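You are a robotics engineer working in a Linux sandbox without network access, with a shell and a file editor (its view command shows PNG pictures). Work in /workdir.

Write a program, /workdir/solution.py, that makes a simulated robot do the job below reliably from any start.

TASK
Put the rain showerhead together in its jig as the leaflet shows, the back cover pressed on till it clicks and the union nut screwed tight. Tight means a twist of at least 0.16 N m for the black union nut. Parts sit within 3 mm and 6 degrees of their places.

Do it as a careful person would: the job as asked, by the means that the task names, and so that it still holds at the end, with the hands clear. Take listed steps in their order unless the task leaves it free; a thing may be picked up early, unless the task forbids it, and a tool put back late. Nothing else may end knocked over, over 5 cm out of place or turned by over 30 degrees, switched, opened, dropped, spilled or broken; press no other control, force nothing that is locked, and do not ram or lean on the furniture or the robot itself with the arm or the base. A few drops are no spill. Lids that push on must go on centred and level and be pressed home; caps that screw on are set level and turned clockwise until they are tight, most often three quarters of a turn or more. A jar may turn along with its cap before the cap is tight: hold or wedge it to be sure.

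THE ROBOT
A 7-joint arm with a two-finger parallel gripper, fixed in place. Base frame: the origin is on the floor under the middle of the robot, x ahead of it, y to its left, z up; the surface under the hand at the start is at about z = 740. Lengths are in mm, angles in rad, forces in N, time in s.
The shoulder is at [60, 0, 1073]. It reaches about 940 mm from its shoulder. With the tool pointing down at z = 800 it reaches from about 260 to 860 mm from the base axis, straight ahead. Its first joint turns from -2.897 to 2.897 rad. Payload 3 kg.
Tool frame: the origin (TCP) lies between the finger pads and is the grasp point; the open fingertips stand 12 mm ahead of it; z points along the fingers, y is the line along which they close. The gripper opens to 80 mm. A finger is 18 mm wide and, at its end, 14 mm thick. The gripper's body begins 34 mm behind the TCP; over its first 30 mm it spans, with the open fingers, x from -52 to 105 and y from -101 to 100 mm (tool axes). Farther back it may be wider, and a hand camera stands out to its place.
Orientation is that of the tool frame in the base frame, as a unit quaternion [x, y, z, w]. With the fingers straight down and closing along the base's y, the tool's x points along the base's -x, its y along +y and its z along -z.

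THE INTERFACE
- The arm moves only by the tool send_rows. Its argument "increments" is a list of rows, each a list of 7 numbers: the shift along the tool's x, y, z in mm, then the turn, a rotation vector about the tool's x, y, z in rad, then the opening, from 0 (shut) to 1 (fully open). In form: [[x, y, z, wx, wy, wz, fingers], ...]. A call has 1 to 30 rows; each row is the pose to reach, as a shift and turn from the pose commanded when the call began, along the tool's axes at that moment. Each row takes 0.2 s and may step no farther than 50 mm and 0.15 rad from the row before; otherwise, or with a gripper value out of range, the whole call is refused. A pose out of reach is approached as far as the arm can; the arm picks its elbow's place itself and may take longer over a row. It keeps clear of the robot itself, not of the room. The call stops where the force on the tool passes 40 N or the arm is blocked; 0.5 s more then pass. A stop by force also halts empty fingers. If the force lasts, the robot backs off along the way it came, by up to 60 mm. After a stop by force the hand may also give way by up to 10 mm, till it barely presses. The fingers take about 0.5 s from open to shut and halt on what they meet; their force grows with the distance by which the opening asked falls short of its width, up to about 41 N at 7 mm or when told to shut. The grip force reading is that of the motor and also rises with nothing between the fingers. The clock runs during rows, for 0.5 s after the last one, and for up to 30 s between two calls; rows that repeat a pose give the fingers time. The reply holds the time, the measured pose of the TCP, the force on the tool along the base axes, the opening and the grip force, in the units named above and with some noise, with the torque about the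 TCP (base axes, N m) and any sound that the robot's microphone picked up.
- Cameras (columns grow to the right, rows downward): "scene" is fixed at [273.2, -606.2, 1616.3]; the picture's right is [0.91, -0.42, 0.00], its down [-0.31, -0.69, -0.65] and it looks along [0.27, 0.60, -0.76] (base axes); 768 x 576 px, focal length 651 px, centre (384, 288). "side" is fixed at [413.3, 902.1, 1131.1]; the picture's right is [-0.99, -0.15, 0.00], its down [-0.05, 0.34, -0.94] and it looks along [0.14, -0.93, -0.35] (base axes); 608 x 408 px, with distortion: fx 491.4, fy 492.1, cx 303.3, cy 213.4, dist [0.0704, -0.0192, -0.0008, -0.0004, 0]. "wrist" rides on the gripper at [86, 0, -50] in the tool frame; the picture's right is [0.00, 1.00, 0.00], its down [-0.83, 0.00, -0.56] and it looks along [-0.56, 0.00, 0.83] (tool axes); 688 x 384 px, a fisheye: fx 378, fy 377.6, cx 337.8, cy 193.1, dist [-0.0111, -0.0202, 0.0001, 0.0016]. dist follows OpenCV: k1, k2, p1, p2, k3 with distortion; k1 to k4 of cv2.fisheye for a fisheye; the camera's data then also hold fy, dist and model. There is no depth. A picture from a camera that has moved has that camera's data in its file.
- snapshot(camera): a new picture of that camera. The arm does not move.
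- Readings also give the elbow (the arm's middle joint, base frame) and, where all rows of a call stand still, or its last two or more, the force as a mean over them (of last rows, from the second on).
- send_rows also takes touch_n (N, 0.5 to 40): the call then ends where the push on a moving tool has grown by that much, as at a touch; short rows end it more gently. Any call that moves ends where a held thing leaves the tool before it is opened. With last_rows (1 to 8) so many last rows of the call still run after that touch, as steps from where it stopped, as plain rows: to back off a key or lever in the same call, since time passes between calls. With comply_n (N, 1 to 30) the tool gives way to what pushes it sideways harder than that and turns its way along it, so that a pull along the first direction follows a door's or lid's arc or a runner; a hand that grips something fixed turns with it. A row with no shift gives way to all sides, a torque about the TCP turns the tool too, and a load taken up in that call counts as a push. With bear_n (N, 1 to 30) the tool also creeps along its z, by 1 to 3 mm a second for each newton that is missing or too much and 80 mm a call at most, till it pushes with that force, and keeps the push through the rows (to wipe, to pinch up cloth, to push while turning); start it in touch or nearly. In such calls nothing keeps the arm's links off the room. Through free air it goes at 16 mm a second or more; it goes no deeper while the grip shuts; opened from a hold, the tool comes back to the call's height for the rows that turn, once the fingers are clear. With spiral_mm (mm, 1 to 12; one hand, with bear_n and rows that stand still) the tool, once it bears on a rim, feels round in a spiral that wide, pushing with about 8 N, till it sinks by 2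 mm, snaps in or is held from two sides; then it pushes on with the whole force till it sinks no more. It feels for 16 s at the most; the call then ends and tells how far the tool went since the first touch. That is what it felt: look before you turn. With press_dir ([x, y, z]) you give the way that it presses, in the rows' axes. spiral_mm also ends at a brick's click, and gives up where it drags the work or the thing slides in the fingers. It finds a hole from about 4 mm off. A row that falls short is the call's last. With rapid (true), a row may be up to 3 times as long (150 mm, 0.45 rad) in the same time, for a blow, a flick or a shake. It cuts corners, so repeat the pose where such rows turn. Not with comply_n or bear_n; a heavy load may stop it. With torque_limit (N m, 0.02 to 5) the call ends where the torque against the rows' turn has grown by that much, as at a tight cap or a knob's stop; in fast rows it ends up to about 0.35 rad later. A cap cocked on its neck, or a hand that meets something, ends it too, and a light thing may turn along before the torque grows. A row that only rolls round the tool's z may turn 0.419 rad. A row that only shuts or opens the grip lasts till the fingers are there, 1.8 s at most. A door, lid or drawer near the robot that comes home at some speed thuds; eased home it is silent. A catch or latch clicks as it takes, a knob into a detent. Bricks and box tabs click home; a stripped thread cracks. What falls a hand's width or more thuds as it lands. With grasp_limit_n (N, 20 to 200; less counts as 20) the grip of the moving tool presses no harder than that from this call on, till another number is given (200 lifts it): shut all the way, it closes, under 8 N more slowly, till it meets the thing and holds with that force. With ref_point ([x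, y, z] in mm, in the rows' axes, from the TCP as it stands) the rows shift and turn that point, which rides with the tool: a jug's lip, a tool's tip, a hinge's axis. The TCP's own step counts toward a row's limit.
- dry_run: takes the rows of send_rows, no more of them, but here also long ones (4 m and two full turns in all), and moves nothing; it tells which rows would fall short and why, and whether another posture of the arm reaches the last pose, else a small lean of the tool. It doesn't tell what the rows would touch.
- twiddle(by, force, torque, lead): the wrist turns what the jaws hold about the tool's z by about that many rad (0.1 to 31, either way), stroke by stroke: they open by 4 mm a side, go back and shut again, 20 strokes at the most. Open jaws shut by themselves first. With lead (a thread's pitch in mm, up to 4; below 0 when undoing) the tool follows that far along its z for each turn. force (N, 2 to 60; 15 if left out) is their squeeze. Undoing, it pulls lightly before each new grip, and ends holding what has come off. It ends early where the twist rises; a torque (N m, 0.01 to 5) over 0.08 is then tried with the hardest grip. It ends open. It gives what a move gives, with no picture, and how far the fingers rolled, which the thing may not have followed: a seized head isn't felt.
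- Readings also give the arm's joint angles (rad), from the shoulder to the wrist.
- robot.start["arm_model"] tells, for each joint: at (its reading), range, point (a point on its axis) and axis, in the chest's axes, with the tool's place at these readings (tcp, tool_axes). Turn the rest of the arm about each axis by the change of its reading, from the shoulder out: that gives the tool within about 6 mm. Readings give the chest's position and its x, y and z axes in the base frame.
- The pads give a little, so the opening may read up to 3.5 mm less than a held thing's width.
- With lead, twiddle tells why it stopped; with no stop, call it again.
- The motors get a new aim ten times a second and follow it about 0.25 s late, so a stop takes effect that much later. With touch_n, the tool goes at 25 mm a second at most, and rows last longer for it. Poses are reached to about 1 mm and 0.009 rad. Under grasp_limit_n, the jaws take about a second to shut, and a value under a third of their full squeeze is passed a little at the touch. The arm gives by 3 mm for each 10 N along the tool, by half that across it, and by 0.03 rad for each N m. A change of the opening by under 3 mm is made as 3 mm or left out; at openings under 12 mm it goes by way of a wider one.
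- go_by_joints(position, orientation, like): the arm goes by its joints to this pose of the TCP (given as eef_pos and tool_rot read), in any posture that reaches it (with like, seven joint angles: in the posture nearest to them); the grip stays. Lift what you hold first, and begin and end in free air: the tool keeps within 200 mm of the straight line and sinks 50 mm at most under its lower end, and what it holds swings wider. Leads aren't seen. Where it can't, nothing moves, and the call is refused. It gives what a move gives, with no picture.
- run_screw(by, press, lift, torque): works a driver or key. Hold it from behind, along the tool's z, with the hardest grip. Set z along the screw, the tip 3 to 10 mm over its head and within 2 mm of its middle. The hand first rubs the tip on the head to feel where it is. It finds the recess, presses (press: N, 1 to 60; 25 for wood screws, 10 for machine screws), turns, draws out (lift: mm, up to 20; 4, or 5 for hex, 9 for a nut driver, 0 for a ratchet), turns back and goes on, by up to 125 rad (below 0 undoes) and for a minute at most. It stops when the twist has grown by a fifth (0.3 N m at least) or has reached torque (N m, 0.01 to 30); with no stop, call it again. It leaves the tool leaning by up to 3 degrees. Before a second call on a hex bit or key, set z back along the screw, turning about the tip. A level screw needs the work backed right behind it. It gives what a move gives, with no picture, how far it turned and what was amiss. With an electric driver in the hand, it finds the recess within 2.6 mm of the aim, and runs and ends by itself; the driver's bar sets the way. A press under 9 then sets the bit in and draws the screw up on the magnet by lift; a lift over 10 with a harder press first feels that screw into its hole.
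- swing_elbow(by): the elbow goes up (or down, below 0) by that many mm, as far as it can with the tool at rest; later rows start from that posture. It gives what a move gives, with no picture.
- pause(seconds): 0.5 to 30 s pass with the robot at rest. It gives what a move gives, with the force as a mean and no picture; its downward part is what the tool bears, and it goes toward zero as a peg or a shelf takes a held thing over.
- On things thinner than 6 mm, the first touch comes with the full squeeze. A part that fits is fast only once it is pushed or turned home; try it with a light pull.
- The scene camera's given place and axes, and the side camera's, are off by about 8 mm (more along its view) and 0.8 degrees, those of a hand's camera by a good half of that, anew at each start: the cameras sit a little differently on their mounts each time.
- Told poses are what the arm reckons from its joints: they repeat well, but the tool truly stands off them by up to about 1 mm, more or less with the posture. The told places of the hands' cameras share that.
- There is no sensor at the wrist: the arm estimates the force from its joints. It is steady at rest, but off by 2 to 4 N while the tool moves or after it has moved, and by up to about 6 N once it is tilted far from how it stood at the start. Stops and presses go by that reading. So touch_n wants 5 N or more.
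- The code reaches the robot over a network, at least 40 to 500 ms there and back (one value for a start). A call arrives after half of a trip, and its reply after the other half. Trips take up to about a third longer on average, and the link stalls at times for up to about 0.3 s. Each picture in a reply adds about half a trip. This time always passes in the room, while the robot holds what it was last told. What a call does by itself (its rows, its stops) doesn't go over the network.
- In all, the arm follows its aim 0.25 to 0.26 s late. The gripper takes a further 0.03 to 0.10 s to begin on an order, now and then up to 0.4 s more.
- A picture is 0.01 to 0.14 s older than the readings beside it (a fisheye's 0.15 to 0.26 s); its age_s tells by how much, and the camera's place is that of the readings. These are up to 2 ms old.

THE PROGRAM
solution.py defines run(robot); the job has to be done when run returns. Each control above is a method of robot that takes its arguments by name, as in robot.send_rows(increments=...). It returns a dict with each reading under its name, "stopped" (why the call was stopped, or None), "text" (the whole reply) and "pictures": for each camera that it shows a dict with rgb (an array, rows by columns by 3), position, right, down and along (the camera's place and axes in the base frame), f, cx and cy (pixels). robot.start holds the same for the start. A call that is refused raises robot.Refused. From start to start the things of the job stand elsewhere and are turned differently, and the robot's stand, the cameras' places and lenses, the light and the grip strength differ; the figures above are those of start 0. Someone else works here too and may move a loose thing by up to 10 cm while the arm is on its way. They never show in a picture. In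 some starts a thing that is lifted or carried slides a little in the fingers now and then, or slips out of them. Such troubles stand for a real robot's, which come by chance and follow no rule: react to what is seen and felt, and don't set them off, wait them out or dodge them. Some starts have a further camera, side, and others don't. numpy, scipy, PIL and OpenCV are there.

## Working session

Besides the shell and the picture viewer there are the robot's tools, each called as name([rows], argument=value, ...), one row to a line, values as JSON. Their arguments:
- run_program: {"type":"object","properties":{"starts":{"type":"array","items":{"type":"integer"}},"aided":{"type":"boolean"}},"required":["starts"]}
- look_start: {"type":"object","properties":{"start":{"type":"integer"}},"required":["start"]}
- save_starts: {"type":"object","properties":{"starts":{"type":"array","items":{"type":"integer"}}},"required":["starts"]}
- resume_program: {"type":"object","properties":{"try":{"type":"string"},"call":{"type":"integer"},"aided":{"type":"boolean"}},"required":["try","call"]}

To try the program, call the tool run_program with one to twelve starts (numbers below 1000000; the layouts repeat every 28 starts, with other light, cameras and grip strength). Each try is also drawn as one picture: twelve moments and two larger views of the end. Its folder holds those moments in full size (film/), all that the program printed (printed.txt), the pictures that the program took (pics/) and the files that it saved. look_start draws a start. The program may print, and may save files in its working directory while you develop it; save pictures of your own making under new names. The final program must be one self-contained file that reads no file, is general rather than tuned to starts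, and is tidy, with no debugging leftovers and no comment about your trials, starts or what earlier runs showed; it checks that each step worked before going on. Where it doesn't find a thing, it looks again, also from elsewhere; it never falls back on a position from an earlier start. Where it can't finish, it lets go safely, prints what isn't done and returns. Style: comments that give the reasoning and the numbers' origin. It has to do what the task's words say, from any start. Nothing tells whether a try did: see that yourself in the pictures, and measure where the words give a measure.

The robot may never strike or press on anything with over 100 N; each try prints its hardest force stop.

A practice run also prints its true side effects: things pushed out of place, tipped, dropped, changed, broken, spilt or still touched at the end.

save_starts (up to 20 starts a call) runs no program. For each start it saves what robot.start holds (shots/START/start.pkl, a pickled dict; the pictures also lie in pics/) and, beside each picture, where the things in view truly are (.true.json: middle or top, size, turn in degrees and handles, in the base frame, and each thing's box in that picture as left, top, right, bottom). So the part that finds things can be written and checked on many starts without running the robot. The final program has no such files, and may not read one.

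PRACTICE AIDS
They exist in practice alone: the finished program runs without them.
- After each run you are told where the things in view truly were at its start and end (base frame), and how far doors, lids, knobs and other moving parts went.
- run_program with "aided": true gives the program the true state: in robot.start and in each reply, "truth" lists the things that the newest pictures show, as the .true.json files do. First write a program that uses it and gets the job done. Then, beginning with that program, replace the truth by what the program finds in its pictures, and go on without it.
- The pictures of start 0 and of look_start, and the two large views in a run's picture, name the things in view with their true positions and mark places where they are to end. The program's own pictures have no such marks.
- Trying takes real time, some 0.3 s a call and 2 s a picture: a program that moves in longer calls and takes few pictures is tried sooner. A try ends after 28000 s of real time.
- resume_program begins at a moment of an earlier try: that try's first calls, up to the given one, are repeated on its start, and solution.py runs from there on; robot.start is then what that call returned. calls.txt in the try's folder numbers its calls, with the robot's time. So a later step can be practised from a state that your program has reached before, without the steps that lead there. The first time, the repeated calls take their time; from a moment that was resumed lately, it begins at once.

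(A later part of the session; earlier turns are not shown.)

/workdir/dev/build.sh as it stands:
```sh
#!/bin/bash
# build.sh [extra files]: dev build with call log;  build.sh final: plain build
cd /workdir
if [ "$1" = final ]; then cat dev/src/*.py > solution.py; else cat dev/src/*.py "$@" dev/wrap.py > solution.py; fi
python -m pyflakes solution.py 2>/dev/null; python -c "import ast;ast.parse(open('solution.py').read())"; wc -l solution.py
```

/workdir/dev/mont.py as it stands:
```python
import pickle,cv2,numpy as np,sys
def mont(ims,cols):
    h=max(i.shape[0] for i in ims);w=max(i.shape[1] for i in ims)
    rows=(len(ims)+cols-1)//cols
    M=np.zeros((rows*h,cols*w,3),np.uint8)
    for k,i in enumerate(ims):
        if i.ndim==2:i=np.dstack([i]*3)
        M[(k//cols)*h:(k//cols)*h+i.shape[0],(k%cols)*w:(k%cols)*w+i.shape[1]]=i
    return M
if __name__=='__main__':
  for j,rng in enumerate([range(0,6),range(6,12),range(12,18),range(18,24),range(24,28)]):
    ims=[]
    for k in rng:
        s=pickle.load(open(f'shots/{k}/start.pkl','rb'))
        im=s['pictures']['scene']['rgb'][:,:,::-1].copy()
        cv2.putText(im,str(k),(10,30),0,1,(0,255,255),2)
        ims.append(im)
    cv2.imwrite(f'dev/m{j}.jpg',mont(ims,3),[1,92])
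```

```bash
cd /workdir/dev; ./build.sh; cat tr.sh; cat lib.py
```

```text
1259 solution.py
#!/bin/bash
# tr.sh run from to : trace between two call numbers, shortened
awk -v a=$2 -v b=$3 '{n=$1+0; if ($1 ~ /^[0-9]+$/) c=n; if (c>=a && c<=b) print}' /workdir/runs/$1/dev.txt | sed "s/STOP stopped in row \([0-9]*\): the force on the tool changed.*/TOUCH\1/; s/{'touch_n': 7.0}//; s/\.0\([],]\)/\1/g; s/, /,/g; s/  */ /g; s/<run//g; s/<attempt//; s/<install//; s/ Mz=[-0-9.]*//" | cut -c1-${4:-150}
import sys,pickle,json,glob,os
for f in sorted(glob.glob('/workdir/dev/src/*.py')): exec(compile(open(f).read(),f,'exec'))
sys.path.insert(0,'/workdir/dev')
from mont import mont
np.set_printoptions(precision=2,suppress=True,linewidth=170)
def load(run, n): return pickle.load(open(f'/workdir/runs/{run}/{n}.pkl', 'rb'))
def vw(run,n,mount=np.eye(4)):
    d=load(run,n); v=View(d['pic'],mount,d['last']['grip_width']); v.truth=d['reply'].get('truth',[]); v.name=n; return v
def overlay(v,items,zoom=3,crop=True,gamma=.7,pad=15,size=None):
    im=(255*(v.rgb[:,:,::-1]/255.)**gamma).astype('uint8')
    E=[Edges(v,s,w) for s,w in items]
    uv=np.vstack([e.uv for e in E]) if E else np.zeros((0,2))
    x0=y0=0
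    if crop and len(uv):
        x0,y0=np.maximum(uv.min(0)-pad,0).astype(int); x1,y1=(uv.max(0)+pad).astype(int); im=im[y0:y1,x0:x1]
    if size: zoom=min(size[0]/im.shape[1],size[1]/im.shape[0])
    im=cv2.resize(im,None,fx=zoom,fy=zoom,interpolation=cv2.INTER_CUBIC)
    for e in E:
        if len(e.uv)==0: continue
        m,s=e.offsets(1)
        for p,ok in zip(e.uv,(abs(m)<1.2)&(s>CLEAR_EDGE/3)):
            cv2.circle(im,tuple((((p-(x0,y0)+.5)*zoom-.5)*16).astype(int).tolist()),16,(0,255,255) if ok else (255,0,255),-1,cv2.LINE_AA,4)
    cv2.putText(im,getattr(v,'name',''),(3,12),0,.45,(255,255,0),1)
    return im
def deg6(t):
    s=six(t); return np.r_[s[:3],np.degrees(s[3:])]
def readlog(run):
    L=[];f=open(f'/workdir/runs/{run}/log.pkl','rb')
    try:
        while 1: L.append(pickle.load(f))
    except EOFError: pass
    files={c:sorted(glob.glob(f'/workdir/runs/{run}/pics/*_{c}.png'),key=lambda p:int(os.path.basename(p).split('_')[0])) for c in('scene','side','wrist')}
    for i,(name,kw,r) in enumerate(L):
        for c,p in (r.get('pictures') or {}).items(): p['file']=files[c].pop(0) if files[c] else None
    return L
def pic(p):
    q=dict(p); q['rgb']=cv2.imread(p['file'])[:,:,::-1].copy(); return q
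def views(run,mount=np.eye(4),L=None):
    out=[];L=L or readlog(run)
    for i,(name,kw,r) in enumerate(L):
        if 'grip_width' in r: w=r['grip_width']
        if name=='snapshot' and 'wrist' in r['pictures']:
            v=View(pic(r['pictures']['wrist']),mount,w); v.truth=r.get('truth',[]); v.name=f'{run} {i}'; v.call=i; out.append(v)
    return out
class Fake: start={'grip_width':80}
class Run:
    def __init__(s,run):
        s.run=run; s.L=readlog(run); s.S=[]
        with open(f'/workdir/runs/{run}/states.pkl','rb') as f:
            try:
                while 1: s.S.append(pickle.load(f))
            except EOFError: pass
    def job(s,call):
        st=[x for x in s.S if x[0]<=call][-1][2]; job=Job(Fake)
        job.plate,job.leaflet,job.grasp=st['plate'],st['leaflet'],st['grasp']; vars(job.arm).update(st['arm'])
        for p in job.parts:
            vars(p).update(st['parts'][p.name])
            if p.name==st['held']: job.held=p
        return job
    def view(s,call):
        w=[r['grip_width'] for n,k,r in s.L[:call] if 'grip_width' in r][-1]; r=s.L[call][2]
        v=View(pic(r['pictures']['wrist']),s.S[-1][2]['arm']['mount'],w); v.truth=r.get('truth',[]); v.name=f'{s.run[4:]} {call}'; v.call=call; return v
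    def snaps(s): return [i for i,(n,k,r) in enumerate(s.L) if n=='snapshot' and 'wrist' in r['pictures']]
def tpose(t,kind):
    return upright(*t['centre'][:2],t['foot_top_z'][0],rad(t['yaw']+90*(kind is SPREADER)))
def tune(make,x0,groups,steps,rounds=2):
    """coordinate descent on shape parameters; groups: (views, pose, spread)"""
    def cost(x,poses):
        sh=make(x); tot=0;new=[]
        for (V,g,sp),w in zip(groups,poses):
            w=refine(V,sh,w,g,np.r_[sp[:3],rad(sp[3:])]+1e-4)[0]; new.append(w)
            for v in V:
                e=Edges(v,sh,w)
                if len(e.uv)<8: continue
                m,s=e.offsets(1.5); tot-=(ramp(s,.02,.12)/(1+(m/.7)**2)).mean()
        return tot/sum(len(g[0]) for g in groups),new
    x=np.array(x0,float); c,poses=cost(x,[g[1] for g in groups]); print(c)
    for r in range(rounds):
        for i,st in enumerate(steps):
            for sg in (1,-1):
                while st:
                    y=x.copy(); y[i]+=sg*st/(1+r); c2,p2=cost(y,poses)
                    if c2<c-2e-4: x,c,poses=y,c2,p2
                    else: break
        print(round(c,4),x,flush=True)
    return x,poses
def sub(p,a,b,new):
    p='/workdir/dev/src/'+p; s=open(p).read(); i=s.index(a); j=s.index(b,i) if b else len(s); open(p,'w').write(s[:i]+new+s[j:])
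def rep(p,a,b):
    p='/workdir/dev/src/'+p; s=open(p).read(); assert a in s,a; open(p,'w').write(s.replace(a,b))
```

run_program(starts=[1,2,3,5], aided=true)

```text
start 1: the program ran to its end; ended at 217 s after 110 calls; force stops 0; side effects: none; picture: runs/023_start1/film.png
truly, at the start (base frame, mm): grey nozzle strip middle [470.0, 409.0, 747.0], turned 67.0 degrees; blue nozzle strip middle [653.0, 433.0, 747.0], turned -92.0 degrees; blue nozzle strip middle [572.0, 418.0, 747.0], turned -97.0 degrees; grey nozzle strip middle [731.0, 404.0, 747.0], turned 80.0 degrees; white water spreader middle [629.0, 593.0, 745.0], turned 59.0 degrees; green flow limiter middle [652.0, 15.0, 746.0], turned 162.0 degrees; red strainer washer middle [588.0, 39.0, 745.0], turned -140.0 degrees; chrome ball joint middle [578.0, -14.0, 762.0], turned 90.0 degrees; shower back cover middle [850.0, -46.0, 766.0], turned -78.0 degrees; black union nut middle [470.0, 198.0, 754.0], turned -174.0 degrees; shower face plate middle [643.0, 206.0, 764.0], turned -90.0 degrees
truly, at the end (base frame, mm): grey nozzle strip middle [705.0, 206.0, 761.0], turned 90.0 degrees; blue nozzle strip middle [618.0, 206.0, 761.0], turned -90.0 degrees; blue nozzle strip middle [667.0, 206.0, 761.0], turned -90.0 degrees; grey nozzle strip middle [580.0, 206.0, 761.0], turned 90.0 degrees; white water spreader middle [629.0, 593.0, 745.0], turned 59.0 degrees; green flow limiter middle [652.0, 15.0, 746.0], turned 162.0 degrees; red strainer washer middle [588.0, 39.0, 745.0], turned -140.0 degrees; chrome ball joint middle [578.0, -14.0, 762.0], turned 90.0 degrees; shower back cover middle [850.0, -46.0, 766.0], turned -78.0 degrees; black union nut middle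 [470.0, 198.0, 754.0], turned -174.0 degrees; shower face plate middle [643.0, 206.0, 764.0], turned -90.0 degrees; showerhead leaflet middle [903.0, 351.0, 873.0], turned -92.0 degrees
the spreader is out of reach
the spreader is out of reach
the spreader is out of reach
<run_path>.Setback: gave up

start 2: the program ran to its end; ended at 644 s after 313 calls; force stops 0; side effects: none; picture: runs/023_start2/film.png
truly, at the start (base frame, mm): grey nozzle strip middle [421.0, 250.0, 747.0], turned 90.0 degrees; blue nozzle strip middle [687.0, 124.0, 747.0], turned -94.0 degrees; blue nozzle strip middle [557.0, 105.0, 747.0], turned 64.0 degrees; grey nozzle strip middle [778.0, -9.0, 747.0], turned 93.0 degrees; white water spreader middle [548.0, 327.0, 745.0], turned 134.0 degrees; green flow limiter middle [853.0, -277.0, 746.0], turned -74.0 degrees; red strainer washer middle [454.0, -274.0, 745.0], turned 30.0 degrees; chrome ball joint middle [493.0, -405.0, 762.0], turned 132.0 degrees; shower back cover middle [683.0, -301.0, 766.0], turned -177.0 degrees; black union nut middle [478.0, -153.0, 754.0], turned -159.0 degrees; shower face plate middle [643.0, -94.0, 764.0], turned -90.0 degrees
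truly, at the end (base frame, mm): grey nozzle strip middle [706.0, -94.0, 761.0], turned 90.0 degrees; blue nozzle strip middle [667.0, -94.0, 761.0], turned -90.0 degrees; blue nozzle strip middle [619.0, -94.0, 761.0], turned 90.0 degrees; grey nozzle strip middle [580.0, -94.0, 761.0], turned 90.0 degrees; white water spreader middle [643.0, -94.0, 774.0], turned 90.0 degrees; green flow limiter middle [642.0, -94.0, 792.0], turned -51.0 degrees; red strainer washer middle [643.0, -95.0, 803.0], turned 68.0 degrees; chrome ball joint middle [643.0, -95.0, 830.0], turned 163.0 degrees; shower back cover middle [643.0, -94.0, 788.0], turned -180.0 degrees; black union nut middle [643.0, -94.0, 817.0], turned -144.0 degrees; shower face plate middle [643.0, -94.0, 764.0], turned -90.0 degrees; showerhead leaflet middle [931.0, 40.0, 873.0], turned -84.0 degrees

start 3: the program ran to its end; ended at 476 s after 305 calls; force stops 0; side effects: rain nut is still touched; picture: runs/023_start3/film.png
truly, at the start (base frame, mm): grey nozzle strip middle [383.0, 139.0, 747.0], turned 100.0 degrees; blue nozzle strip middle [452.0, -35.0, 747.0], turned 94.0 degrees; blue nozzle strip middle [666.0, 104.0, 747.0], turned -90.0 degrees; grey nozzle strip middle [716.0, 116.0, 747.0], turned -86.0 degrees; white water spreader middle [627.0, 318.0, 745.0], turned -132.0 degrees; green flow limiter middle [487.0, -192.0, 746.0], turned -129.0 degrees; red strainer washer middle [528.0, -405.0, 745.0], turned -70.0 degrees; chrome ball joint middle [767.0, -525.0, 762.0], turned 114.0 degrees; shower back cover middle [661.0, -383.0, 766.0], turned -11.0 degrees; black union nut middle [631.0, -566.0, 754.0], turned -18.0 degrees
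truly, at the end (base frame, mm): grey nozzle strip middle [705.0, -144.0, 761.0], turned 90.0 degrees; blue nozzle strip middle [619.0, -144.0, 761.0], turned 90.0 degrees; blue nozzle strip middle [667.0, -144.0, 761.0], turned -90.0 degrees; grey nozzle strip middle [580.0, -144.0, 761.0], turned -90.0 degrees; white water spreader middle [643.0, -144.0, 774.0], turned 90.0 degrees; green flow limiter middle [643.0, -144.0, 792.0], turned -114.0 degrees; red strainer washer middle [643.0, -145.0, 803.0], turned -40.0 degrees; chrome ball joint middle [643.0, -144.0, 830.0], turned 150.0 degrees; shower back cover middle [643.0, -144.0, 788.0], turned 0.0 degrees; black union nut middle [643.0, -144.0, 823.0], turned 173.0 degrees; shower face plate middle [643.0, -144.0, 764.0], turned -90.0 degrees; showerhead leaflet middle [905.0, -17.0, 873.0], turned -83.0 degrees
the arm did not get through (stopped in row 3: the held thing left the tool; the commanded pose is now the measured one)
Refused: row 1 steps farther than a row can; nothing moved

start 5: the program ran to its end; ended at 788 s after 460 calls; force stops 0; side effects: none; picture: runs/023_start5/film.png
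truly, at the start (base frame, mm): grey nozzle strip middle [313.0, 597.0, 747.0], turned -127.0 degrees; blue nozzle strip middle [241.0, 436.0, 747.0], turned 48.0 degrees; blue nozzle strip middle [431.0, 610.0, 747.0], turned 45.0 degrees; grey nozzle strip middle [362.0, 723.0, 747.0], turned -50.0 degrees; white water spreader middle [201.0, 705.0, 745.0], turned 33.0 degrees; green flow limiter middle [358.0, 431.0, 746.0], turned -140.0 degrees; red strainer washer middle [478.0, 229.0, 745.0], turned -43.0 degrees; chrome ball joint middle [696.0, 138.0, 762.0], turned -153.0 degrees; shower back cover middle [713.0, 299.0, 766.0], turned 45.0 degrees; black union nut middle [677.0, 495.0, 754.0], turned -14.0 degrees
truly, at the end (base frame, mm): grey nozzle strip middle [531.0, 539.0, 761.0], turned -45.0 degrees; blue nozzle strip middle [503.0, 512.0, 761.0], turned 135.0 degrees; blue nozzle strip middle [469.0, 478.0, 761.0], turned 135.0 degrees; grey nozzle strip middle [442.0, 451.0, 761.0], turned -45.0 degrees; white water spreader middle [487.0, 495.0, 774.0], turned -45.0 degrees; green flow limiter middle [487.0, 495.0, 792.0], turned -111.0 degrees; red strainer washer middle [486.0, 495.0, 803.0], turned -21.0 degrees; chrome ball joint middle [606.0, 391.0, 752.0], turned 136.0 degrees; shower back cover middle [486.0, 495.0, 788.0], turned 45.0 degrees; black union nut middle [677.0, 495.0, 754.0], turned -14.0 degrees; shower face plate middle [486.0, 495.0, 764.0], turned -45.0 degrees
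the arm did not get through (stopped in row 5: the held thing left the tool; the commanded pose is now the measured one)
the arm did not get through (stopped in row 13: the held thing left the tool; the commanded pose is now the measured one)
the ball joint does not stay in place
the arm did not get through (out of reach)
<run_path>.Setback: the arm did not get through (out of reach)
```

```bash
cd /workdir/dev; cat ../runs/023_start2/dev.txt | grep -n -E "^[0-9]+ " | head -80; ./tr.sh 023_start2 250 400 170
```

```text
1:0 find_plate
10:14 find_all
22:28 find back cover
24:28 find blue strip 2
26:28 find blue strip 3
28:28 find spreader
30:28 find grey strip 1
32:28 find grey strip 4
34:28 find union nut
36:28 find flow limiter
38:28 find strainer washer
40:28 find ball joint
42:28 take grey strip 4
43:28 plan grey strip 4
54:37 put grey strip 4
65:46 inspect grey strip 4
70:48 take blue strip 2
71:48 plan blue strip 2
81:56 put blue strip 2
92:65 inspect blue strip 2
97:67 take blue strip 3
98:67 plan blue strip 3
108:75 put blue strip 3
117:82 inspect blue strip 3
122:84 take grey strip 1
123:84 plan grey strip 1
133:92 put grey strip 1
143:100 inspect grey strip 1
148:102 take spreader
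149:102 plan spreader
159:110 put spreader
168:117 inspect spreader
173:119 take back cover
174:119 plan back cover
185:128 put back cover
193:135 inspect back cover
198:137 press_cover
213:151 take flow limiter
214:151 plan flow limiter
220:155 find flow limiter
222:155 plan flow limiter
233:164 put flow limiter
262:188 inspect flow limiter
267:190 take strainer washer
268:190 plan strainer washer
279:199 put strainer washer
288:206 inspect strainer washer
293:208 take ball joint
294:208 plan ball joint
304:216 put ball joint
329:236 inspect ball joint
334:238 take union nut
335:238 plan union nut
347:248 put union nut
364:263 inspect union nut
369:265 tighten_nut
416:311 inspect union nut
 250 FIT check_grip s=0.88 d=[0.0 0.1 0.0 0.1 0.0 -0] est [645,-94.6,879.6] true black [644,-94,879] -144.0 1 [865,893]
 250 FIT measure_head s=0.88 d=[0.1 -0.1 -0.2 -0.0 0.0 0.1] 
 251 t=478 move<settle<put n=2 p=[643.2,-94.7,854.3] F=[0.6,-0.6,1] w=40.7/42.3 
 252 t=479 move<settle<put n=2 p=[643.2,-94.7,854.4] F=[0.5,-0.5,1] w=40.7/41.9 
 253 t=480 move<settle<put n=2 p=[643.1,-93.8,854.4] F=[0.9,-0.6,0.9] w=40.7/41.4 
 254 t=483 lower<put n=6 p=[643.6,-93.6,842.8] F=[1,-0.8,1.9] w=40.7/41.8 
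 255 t=484 move<settle<put n=2 p=[643.6,-93.7,842.9] F=[1,-0.9,1.9] w=40.7/42.3 
 256 t=485 move<settle<put n=2 p=[643.5,-93.7,842] F=[1.2,-0.6,2.4] w=40.7/41.9 
 257 t=486 move<settle<put n=2 p=[645,-94,841.9] F=[0.6,-0.3,2] w=40.7/41.8 
 258 t=488 move<settle<put n=2 p=[645,-94,842] F=[0.6,-0.2,2] w=40.7/42.0 
 259 t=489 move<settle<put n=2 p=[643.3,-93.7,841.6] F=[1.9,-0.1,0.2] w=40.7/42.1 
 260 t=490 move<settle<put n=2 p=[644.4,-93.9,842.8] F=[1.8,0.3,-0.5] w=40.7/42.1 
 261 t=492 lower<put n=5 p=[643.9,-93.9,835.3] F=[-0.6,-0.3,2.6] w=40.7/41.2 
 262 t=494 grip<put n=2 p=[643.9,-93.9,835.3] F=[2.9,-0.3,-0.8] w=50.5/0.0 
 263 t=496 move<put n=5 p=[643.9,-94.2,893.6] F=[0.5,0.9,-1.9] w=50.5/0.0 
263 inspect union nut
 264 t=498 move<travel<look_from n=6 p=[623.5,-98.8,927.7] F=[1,0.3,0.9] w=50.5/0.0 
 265 FIT measure_head s=0.93 d=[0.0 -0.1 -0.2 -0.0 0.0 -0.1] 
 265 FIT inspect s=0.37 d=[-0.3 -0.4 -0.3 -0.2 -0.0 0] est [644.6,-95.3,825.1] true black [644,-94,825] -145.0 0 [811,839]
 seated [-0.5 0.2 61.0 0.0 0.0 -75]
265 tighten_nut
 266 t=504 move<travel<tighten_nut n=20 p=[639,-95.7,928] F=[-1,1.2,-0.8] w=53.6/0.0 
 267 t=507 move<travel<tighten_nut n=11 p=[643.5,-93.6,866.6] F=[0.5,0.6,-0.3] w=53.6/0.1 
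 268 t=509 move<settle<tighten_nut n=2 p=[644.3,-94.2,832] F=[0.4,0.4,0.6] w=53.6/0.1 
 269 t=510 grip<tighten_nut n=2 p=[644.3,-94.1,832.1] F=[0.5,0.5,0.5] w=41.0/41.9 
 270 t=515 tighten_nut n=20 {'torque_limit': 0.35} p=[643.2,-93.3,831.1] F=[-4.2,0.2,0.8] w=41.0/41.5 
 271 t=517 tighten_nut n=5 {'torque_limit': 0.35} p=[644.1,-93.9,830.8] F=[-4,2,0.1] w=41.0/41.7 
 272 t=519 grip<tighten_nut n=2 p=[644.1,-93.9,830.8] F=[2.1,1.5,-0.6] w=54.3/0.1 
 273 t=524 move<tighten_nut n=20 p=[646,-95.1,831.3] F=[0.6,2,-0.7] w=54.3/0.1 
 274 t=529 move<tighten_nut n=20 p=[644.1,-93.8,830] F=[1.5,1.5,0.4] w=54.3/0.1 
 275 t=531 move<tighten_nut n=4 p=[643.9,-93.7,830.3] F=[1.7,1.3,0.1] w=54.3/0.1 
 276 t=532 move<settle<tighten_nut n=2 p=[644,-93.8,830.4] F=[1.7,1.3,0.1] w=54.3/0.1 
 277 t=534 grip<tighten_nut n=2 p=[644.3,-94.3,830.5] F=[1.6,1.9,0.2] w=40.3/42.4 
 278 t=540 tighten_nut n=20 {'torque_limit': 0.35} p=[643.3,-93.1,829.6] F=[-3.7,1,0.1] w=40.3/41.9 
 279 t=542 tighten_nut n=5 {'torque_limit': 0.35} p=[644,-93.1,829.2] F=[-5.5,3.8,1.5] w=40.3/42.6 
 280 t=544 grip<tighten_nut n=2 p=[644,-93.1,829.2] F=[1,0.9,-0.1] w=54.3/0.1 
 281 t=549 move<tighten_nut n=20 p=[645.7,-95.3,829] F=[0.7,-0.5,-0.8] w=54.3/0.1 
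 282 t=554 move<tighten_nut n=20 p=[643.8,-93.5,829] F=[1.7,-0.4,-0.5] w=54.3/0.1 
 283 t=555 move<tighten_nut n=4 p=[644.4,-94,829.1] F=[0.7,1.2,-1.8] w=54.3/0.1 
 284 t=557 grip<tighten_nut n=2 p=[644.3,-94,829.1] F=[0.8,1.3,-1.7] w=41.4/42.0 
 285 t=562 tighten_nut n=20 {'torque_limit': 0.35} p=[643.4,-93.1,828] F=[-5.6,1.2,-0.3] w=41.4/41.7 
 286 t=564 tighten_nut n=5 {'torque_limit': 0.35} p=[643.9,-93.8,827.6] F=[-3.5,2.1,-0.9] w=41.4/42.5 
 287 t=566 grip<tighten_nut n=2 p=[643.8,-93.8,827.6] F=[1.1,0,-1.9] w=54.3/0.0 
 288 t=571 move<tighten_nut n=20 p=[645.4,-94.4,826.8] F=[-1.5,0.2,-1.2] w=54.3/0.1 
 289 t=576 move<tighten_nut n=20 p=[643.9,-94.2,827.8] F=[1.3,-0.7,0.5] w=54.3/0.0 
 290 t=578 move<tighten_nut n=4 p=[644.3,-94.3,827] F=[0.9,0.6,-0.2] w=54.3/0.1 
 291 t=580 grip<tighten_nut n=2 p=[644.3,-94.3,827.3] F=[0.7,0.6,-0.5] w=40.3/41.8 
 292 t=584 tighten_nut n=20 {'torque_limit': 0.35} p=[643.1,-92.9,826.4] F=[-6.3,-0.3,-1.8] w=40.3/42.4 
 293 t=586 tighten_nut n=5 {'torque_limit': 0.35} p=[644.1,-93.7,826.1] F=[-7.1,1.3,1.8] w=40.3/41.6 
 294 t=588 grip<tighten_nut n=2 p=[644,-93.7,826.2] F=[0.8,-0.9,-1.1] w=54.3/0.0 
 295 t=593 move<tighten_nut n=20 p=[646,-95.3,825.1] F=[0.8,-0.2,-0.4] w=54.3/0.1 
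 296 t=598 move<tighten_nut n=20 p=[644.2,-93.9,826.1] F=[1.1,-1.6,-1.6] w=54.3/0.2 
 297 t=600 move<tighten_nut n=4 p=[644,-93.5,825.2] F=[0.9,0.6,-1.6] w=54.3/0.1 
 298 t=601 move<settle<tighten_nut n=2 p=[644.2,-93.9,825.9] F=[0.1,1.1,-1.9] w=54.3/0.1 
 299 t=602 grip<tighten_nut n=2 p=[644.2,-94,826] F=[0.5,0.8,-1.8] w=41.4/42.1 
 300 t=608 tighten_nut n=20 {'torque_limit': 0.35} p=[643.8,-94.5,825.7] F=[-3.1,-2.4,-2.6] w=41.4/41.9 
 301 t=613 tighten_nut n=20 {'torque_limit': 0.35} p=[643,-93.5,825] F=[-7,-0.9,3.3] w=41.4/41.9 
 302 t=618 tighten_nut n=20 {'torque_limit': 0.35} p=[643.8,-93,824.8] F=[-6.8,3.4,1.7] w=41.4/41.9 
 303 t=620 tighten_nut n=3 {'torque_limit': 0.35} p=[644,-93.1,824.8] F=[-9.9,4,5.8] w=41.4/42.3 
 304 t=622 grip<tighten_nut n=2 p=[643.9,-93,824.8] F=[0.3,1.3,-0.8] w=54.3/0.0 
 305 t=627 move<tighten_nut n=20 p=[646.5,-95.6,822.7] F=[0.8,1.7,0.5] w=54.3/0.2 
 306 t=632 move<tighten_nut n=20 p=[644.6,-93.9,824.7] F=[0.1,0.7,-0.8] w=54.3/0.0 
 307 t=634 move<tighten_nut n=4 p=[644.5,-94.2,823.8] F=[1.2,-0.3,-2.6] w=54.3/0.1 
 308 t=636 grip<tighten_nut n=2 p=[644.4,-94.1,823.8] F=[1.2,-0.4,-2.6] w=41.4/41.7 
 309 t=638 tighten_nut n=20 {'torque_limit': 0.35} p=[645,-94.7,823.9] F=[3.1,-0.3,-0.2] w=40.7/38.1 STOP stopped in row 3: the torque grew by the amount asked; the comma
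 310 t=640 grip<tighten_nut n=2 p=[645,-94.3,823.9] F=[2.8,0.6,-0.6] w=53.6/0.0 
 311 t=641 move<tighten_nut n=3 p=[644.8,-94.2,894.2] F=[-0.3,-0.9,-1.6] w=53.6/0.1 
311 inspect union nut
 312 t=643 move<travel<look_from n=6 p=[665.3,-97.4,927.7] F=[-1,0.7,-1.1] w=53.6/0.2 
 313 FIT measure_head s=0.98 d=[0.5 -0.3 -0.2 -0.0 -0.0 0.2] 
 313 FIT inspect s=0.40 d=[-0.6 0.5 0.1 0.5 -0.1 0] est [644.6,-95,825.5] true chrome [643,-95,830] 163.0 0 [808,852]
 seated [0.3 0.7 61.0 0.0 0.0 -75]
```

View /workdir/runs/023_start2/film.png

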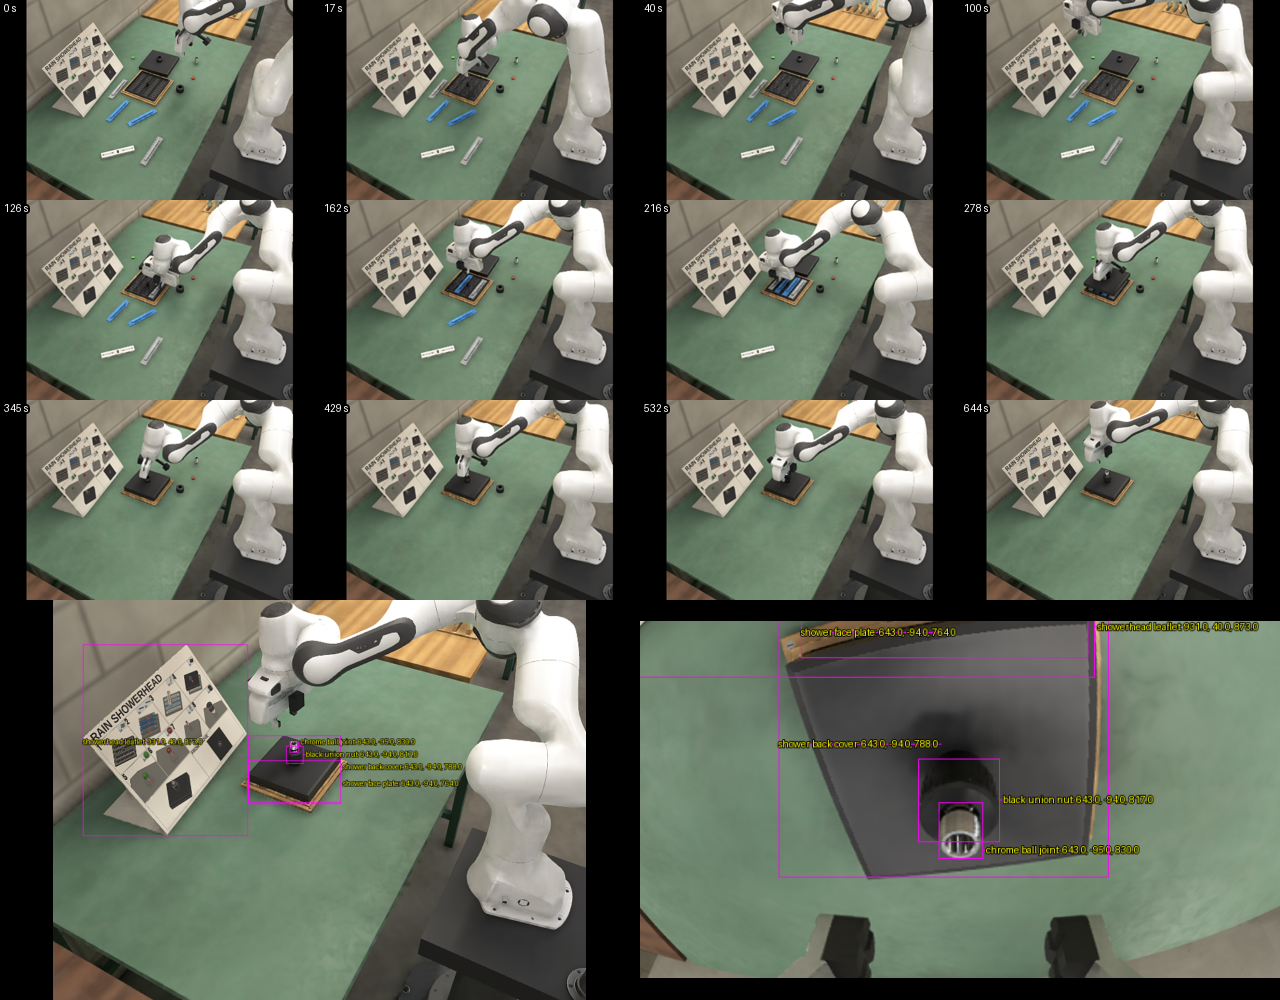

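```bash
cd /workdir/dev; echo ---3; grep -n -E "SETBACK|left the|held" ../runs/023_start3/dev.txt | cut -c1-200; ./tr.sh 023_start3 255 400 190; tail -22 ../runs/023_start3/dev.txt | cut -c1-160
```

```text
---3
294:   212 t=344 move<travel<put n=18  p=[766.5, -525.2, 877.5] F=[0.0, -0.3, 2.2] Mz=0.03 w=0.0/27.8  STOP stopped in row 3: the held thing left the tool; the commanded pose is now the measured one 
295:212 SETBACK in put: the arm did not get through (stopped in row 3: the held thing left the tool; the commanded pose is now the measured one)
 255 t=405 move<settle<put n=2 p=[644.6,-143.3,863.7] F=[-1.4,0.4,-0.1] w=18.5/35.6 
 256 t=406 move<settle<put n=2 p=[644.8,-143.1,863.6] F=[-1,-0.1,-0.4] w=18.5/35.7 
 257 t=408 lower<put n=6 p=[644.8,-143.2,860.3] F=[-0.9,0.2,1.5] w=18.5/36.0 TOUCH5
 258 t=409 move<put n=2 p=[644.8,-143,881.6] F=[-0.3,0.1,-0.2] w=18.5/35.9 
 259 FIT check_grip s=0.71 d=[0.1 -0.1 -0.0 -0.0 -0.0 -0] est [641.4,-143.9,857.5] true chrome [645,-143,857] 150.0 2 [835,880]
 259 FIT measure_head s=0.59 d=[-0.0 0.0 -0.3 -0.0 0.0 0.1] 
 260 t=410 move<settle<put n=2 p=[645.4,-142.2,863.9] F=[1.2,0.3,0] w=18.5/36.3 
 261 t=412 lower<put n=6 p=[644.9,-142.4,860.2] F=[0.5,0.4,1.5] w=18.5/36.3 TOUCH5
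 262 t=413 move<put n=2 p=[644.8,-142.1,882] F=[0.5,-0.7,0.6] w=18.5/35.8 
 263 FIT check_grip s=0.71 d=[0.1 -0.0 -0.0 -0.1 -0.1 -0] est [642.1,-143.1,857.9] true chrome [646,-142,858] 150.0 2 [835,880]
 263 FIT measure_head s=0.62 d=[0.5 -0.0 -0.2 -0.0 0.0 -0.2] 
 264 t=415 move<settle<put n=2 p=[645.6,-143.6,864.2] F=[-1.4,-0.4,0.7] w=18.5/35.6 
 265 t=416 lower<put n=6 p=[645.4,-143.7,860.2] F=[-1.6,0.3,2.6] w=18.5/35.8 TOUCH5
 266 t=417 move<put n=2 p=[645.7,-143.8,882.1] F=[-1.1,-0.1,0.1] w=18.5/35.8 
 267 FIT check_grip s=0.72 d=[0.1 -0.0 -0.0 -0.0 -0.0 -0] est [642.5,-144.5,857.7] true chrome [646,-144,858] 150.0 2 [835,880]
 267 FIT measure_head s=0.62 d=[-0.3 0.1 -0.3 -0.0 0.0 0.2] 
 268 t=419 move<settle<put n=2 p=[646.6,-142.3,863.9] F=[0.1,0.2,0.1] w=18.5/35.5 
 269 t=420 move<settle<put n=2 p=[646.6,-142.5,863.9] F=[-0.1,0.6,0.8] w=18.5/36.1 
 270 t=421 lower<put n=6 p=[647.1,-142.6,860.3] F=[0.3,-0.3,2.2] w=18.5/35.9 TOUCH5
 271 t=422 move<put n=2 p=[647.4,-142.5,882.4] F=[0.4,-0.9,0.8] w=18.5/36.0 
 272 FIT check_grip s=0.71 d=[0.1 -0.0 -0.0 -0.0 0.1 -0] est [644.3,-143.3,858.2] true chrome [648,-142,858] 150.0 2 [835,881]
 272 FIT measure_head s=0.57 d=[-0.1 -0.1 -0.2 -0.0 0.0 -0.1] 
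 273 t=424 move<settle<put n=2 p=[642.9,-143.3,863.7] F=[0,-0.4,0.5] w=18.5/36.3 
 274 t=426 lower<put n=6 p=[642.8,-143.3,854] F=[-0.2,-1.6,2.1] w=18.5/35.5 TOUCH6
 275 t=427 grip<put n=2 p=[642.8,-143.3,854] F=[0,-1.4,1.2] w=27.6/0.1 
 276 t=429 move<put n=5 p=[642.6,-143.3,913.9] F=[0.4,-1.1,0.9] w=27.6/0.2 
276 inspect ball joint
 277 t=431 move<travel<look_from n=10 p=[623.4,-148.2,925.5] F=[0.3,-1.1,1.4] w=27.6/0.1 
 278 FIT measure_head s=0.91 d=[-0.3 -0.1 -0.2 -0.0 0.0 -0.4] 
 278 FIT inspect s=0.69 d=[-0.0 -0.2 0.2 0.2 -0.3 -0] est [641.7,-144,830.4] true chrome [644,-143,830] 150.0 0 [808,852]
 seated [-0.2 -0.0 58.2 -0.1 -0.4 -75]
278 take union nut
278 plan union nut
 plan: part [629.8 -566.2 740.0 0.0 0.0 -45] grasp [0.0 0.0 25.9 0.0 -6.0 0] twist -0.05 reach 18
 279 t=436 move<travel<look_from n=17 p=[631.2,-565.5,860.4] F=[-0.2,-0.9,2.4] w=55.4/0.0 
 280 FIT follow_up s=0.98 d=[0.4 0.2 0.1 -0.0 -0.0 0] est [630.2,-566.4,754.2] true black [631,-566,754] -18.0 0 [740,768]
 281 t=439 move<travel<look_from n=7 p=[630.7,-565.2,800.3] F=[0.6,0,0.7] w=55.4/0.1 
 282 FIT follow_up s=0.97 d=[-0.8 -1.3 -0.9 -0.0 0.0 -0] est [628.8,-566.7,753.2] true black [631,-566,754] -18.0 0 [740,768]
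 283 t=440 move<settle<take n=2 p=[630.5,-566.2,779.9] F=[0,-1.1,1.2] w=55.4/0.1 
 284 t=441 move<settle<take n=2 p=[630.7,-566.2,779] F=[0.5,-1.4,1.5] w=55.4/0.1 
 285 t=442 move<settle<take n=2 p=[629.7,-565.2,779] F=[-0.3,-1.5,0.9] w=55.4/0.1 
 286 t=444 lower<take n=7 p=[630,-565.4,765] F=[0.4,-2.1,1.8] w=55.4/0.1 
 287 t=445 grip<take n=2 p=[630.4,-565.1,765.1] F=[0.1,-0.6,0.8] w=41.3/35.6 
 288 FIT check_grip s=0.91 d=[1.1 -0.0 0.7 -0.1 0.2 0] est [630.8,-566.5,754.3] true black [632,-566,754] -18.0 0 [740,768]
288 put union nut
 289 t=450 move<travel<put n=19 p=[641,-143.5,889.1] F=[0.4,0.1,1.1] w=41.3/36.0 
 290 FIT check_grip s=0.95 d=[0.0 -0.1 -0.0 -0.2 0.1 -0] est [641.7,-143.7,877.9] true black [643,-143,878] 42.0 0 [864,892]
 290 FIT measure_head s=0.79 d=[0.5 -0.4 -0.2 -0.0 0.0 -0.2] 
 291 t=452 move<settle<put n=2 p=[641.4,-144,855.8] F=[0.4,-1.2,0.8] w=41.3/36.1 
 292 t=453 lower<put n=6 p=[641.9,-143.9,843.3] F=[1,-0.9,1.5] w=41.3/36.2 
 293 t=454 move<settle<put n=2 p=[641.8,-143.8,843.3] F=[1.3,-0.9,1.2] w=41.3/36.3 
 294 t=455 move<settle<put n=2 p=[641.8,-144,843.3] F=[0.9,-1,1.5] w=41.3/35.9 
 295 t=457 lower<put n=5 p=[641.4,-144.3,835.4] F=[-1.7,-1.8,5.3] w=41.3/35.8 
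 296 t=458 grip<put n=2 p=[641.4,-144.2,833.5] F=[0.8,-1.7,1.6] w=50.2/0.1 
 297 t=460 move<put n=5 p=[640.7,-144.6,893.8] F=[0.4,-0.7,1.4] w=50.2/0.0 
297 inspect union nut
 298 t=462 move<travel<look_from n=6 p=[623,-149.4,929] F=[0.5,0.5,1.3] w=50.2/0.0 
 299 FIT measure_head s=0.85 d=[-0.9 0.0 -0.1 -0.0 0.0 0.3] 
 299 FIT inspect s=0.64 d=[0.5 -0.1 0.2 0.7 0.8 0] est [642.1,-144.2,825.5] true black [643,-144,825] 42.0 0 [811,839]
 seated [0.0 -0.5 61.0 0.0 0.0 -75]
299 tighten_nut
 300 t=467 move<travel<tighten_nut n=20 p=[639.2,-144.7,928.1] F=[0.5,-0.6,0.4] w=54.3/0.0 
 301 t=469 move<travel<tighten_nut n=8 p=[641.6,-143.3,866.9] F=[0.4,-1.8,1.5] w=54.3/0.0 
 302 t=470 move<settle<tighten_nut n=2 p=[641.5,-143.8,832.2] F=[0.7,-0.2,2] w=54.3/0.1 
 303 t=471 grip<tighten_nut n=2 p=[641.5,-143.8,832.3] F=[0.7,0.1,2] w=40.3/36.0 
 304 t=476 tighten_nut n=20 {'torque_limit': 0.35} p=[643.2,-145.5,831.2] F=[5.7,-2.9,2.2] w=40.3/36.0 
Traceback (most recent call last):
 File "solution.py",line 1257,in run
 try: _run(LOG)
 ~~~~^^^^^
 File "solution.py",line 1168,in run
 Job(robot).run()
 ~~~~~~~~~~~~~~^^
 File "solution.py",line 1154,in run
 self.tighten_nut()
 ~~~~~~~~~~~~~~~~^^
 File "solution.py",line 1227,in w
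 try: r = f(self,*a,**k)
 ~^^^^^^^^^^^^^^^
 File "solution.py",line 1115,in tighten_nut
 whole = arm.follow([tool @ pose((0,0,PITCH * a / (2 * np.pi)),(0,0,a)) for a in angles],torque_limit=0.35)
 File "solution.py",line 596,in follow
 if not self.send([six(back @ p) for p in poses[first:first + 20]],**options):
 ~~~~~~~~~^^^^^^^^^^^^^^^^^^^^^^^^^^^^^^^^^^^^^^^^^^^^^^^^^^^^^^^^^^^^^
 File "solution.py",line 585,in send
 self.reading = self.robot.send_rows(increments=rows,**options)
 ~~~~~~~~~~~~~~~~~~~~^^^^^^^^^^^^^^^^^^^^^^^^^^^^
 File "solution.py",line 1192,in call
 r = getattr(s.r,name)(**kw); s.n += 1; s.put(name,kw,r)
Refused: row 1 steps farther than a row can; nothing moved

    self.tighten_nut()
    ~~~~~~~~~~~~~~~~^^
  File "solution.py", line 1227, in w
    try: r = f(self, *a, **k)
             ~^^^^^^^^^^^^^^^
  File "solution.py", line 1115, in tighten_nut
    whole = arm.follow([tool @ pose((0, 0, PITCH * a / (2 * np.pi)), (0, 0, a)) for a in angles], torque_limit=0.35)
  File "solution.py", line 596, in follow
    if not self.send([six(back @ p) for p in poses[first:first + 20]], **options):
           ~~~~~~~~~^^^^^^^^^^^^^^^^^^^^^^^^^^^^^^^^^^^^^^^^^^^^^^^^^^^^^^^^^^^^^
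  File "solution.py", line 585, in send
    self.reading = self.robot.send_rows(increments=rows, **options)
                   ~~~~~~~~~~~~~~~~~~~~^^^^^^^^^^^^^^^^^^^^^^^^^^^^
  File "solution.py", line 1192, in call
    r = getattr(s.r, name)(**kw); s.n += 1; s.put(name, kw, r)
           ~~~~~~~~~~~~^^
Refused: row 1 steps farther than a row can; nothing moved
```

```bash
cd /workdir/dev; echo ---5; grep -E "^[0-9]+ |SETBACK|left the|held" ../runs/023_start5/dev.txt | cut -c1-170 | sed -n 12,200p
```

```text
---5
28 find ball joint
28 take grey strip 4
28 plan grey strip 4
37 put grey strip 4
44 inspect grey strip 4
46 take blue strip 3
46 plan blue strip 3
50 slide_clear blue strip 3
54 plan blue strip 3
62 put blue strip 3
69 inspect blue strip 3
71 take grey strip 1
71 plan grey strip 1
79 put grey strip 1
128 inspect grey strip 1
130 take blue strip 2
130 plan blue strip 2
138 put blue strip 2
148 inspect blue strip 2
150 take spreader
150 plan spreader
159 put spreader
173 inspect spreader
175 take back cover
175 plan back cover
183 put back cover
   184 t=317 move<travel<put n=14  p=[681.8, 325.9, 839.0] F=[-0.5, 0.6, -1.2] Mz=0.07 w=0.0/26.1  STOP stopped in row 5: the held thing left the tool; the commanded pose
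184 SETBACK in put: the arm did not get through (stopped in row 5: the held thing left the tool; the commanded pose is now the measured one)
184 recover
185 take back cover
185 find_all
198 find back cover
198 plan back cover
207 put back cover
219 inspect back cover
221 press_cover
236 take flow limiter
236 plan flow limiter
246 put flow limiter
260 inspect flow limiter
262 take strainer washer
262 plan strainer washer
271 put strainer washer
277 inspect strainer washer
279 take ball joint
279 plan ball joint
291 put ball joint
   292 t=472 move<travel<put n=18  p=[542.2, 399.7, 880.1] F=[-0.2, -0.1, 0.2] Mz=-0.01 w=0.0/32.8 thud STOP stopped in row 13: the held thing left the tool; the commande
292 SETBACK in put: the arm did not get through (stopped in row 13: the held thing left the tool; the commanded pose is now the measured one)
292 recover
293 take ball joint
293 find_all
306 find ball joint
306 plan ball joint
308 find ball joint
310 find ball joint
310 plan ball joint
312 find ball joint
314 find ball joint
314 find_all
327 find ball joint
327 plan ball joint
329 find ball joint
331 find ball joint
331 find_all
344 find ball joint
344 plan ball joint
346 find ball joint
348 find ball joint
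348 find_all
361 find ball joint
361 plan ball joint
363 find ball joint
365 find ball joint
365 find_all
378 find ball joint
378 plan ball joint
380 find ball joint
382 find ball joint
382 plan ball joint
384 find ball joint
386 find ball joint
386 SETBACK in take: the ball joint does not stay in place
386 recover
387 take ball joint
387 find_all
400 find ball joint
400 plan ball joint
402 find ball joint
404 find ball joint
404 find_all
417 find ball joint
417 plan ball joint
419 find ball joint
421 find ball joint
421 find_all
434 find ball joint
434 plan ball joint
436 find ball joint
438 find ball joint
438 find_all
451 find ball joint
451 plan ball joint
453 find ball joint
455 find ball joint
455 find_all
459 SETBACK in find_all: the arm did not get through (out of reach)
459 SETBACK in take: the arm did not get through (out of reach)
459 recover
460 SETBACK in recover: the arm did not get through (out of reach)
```

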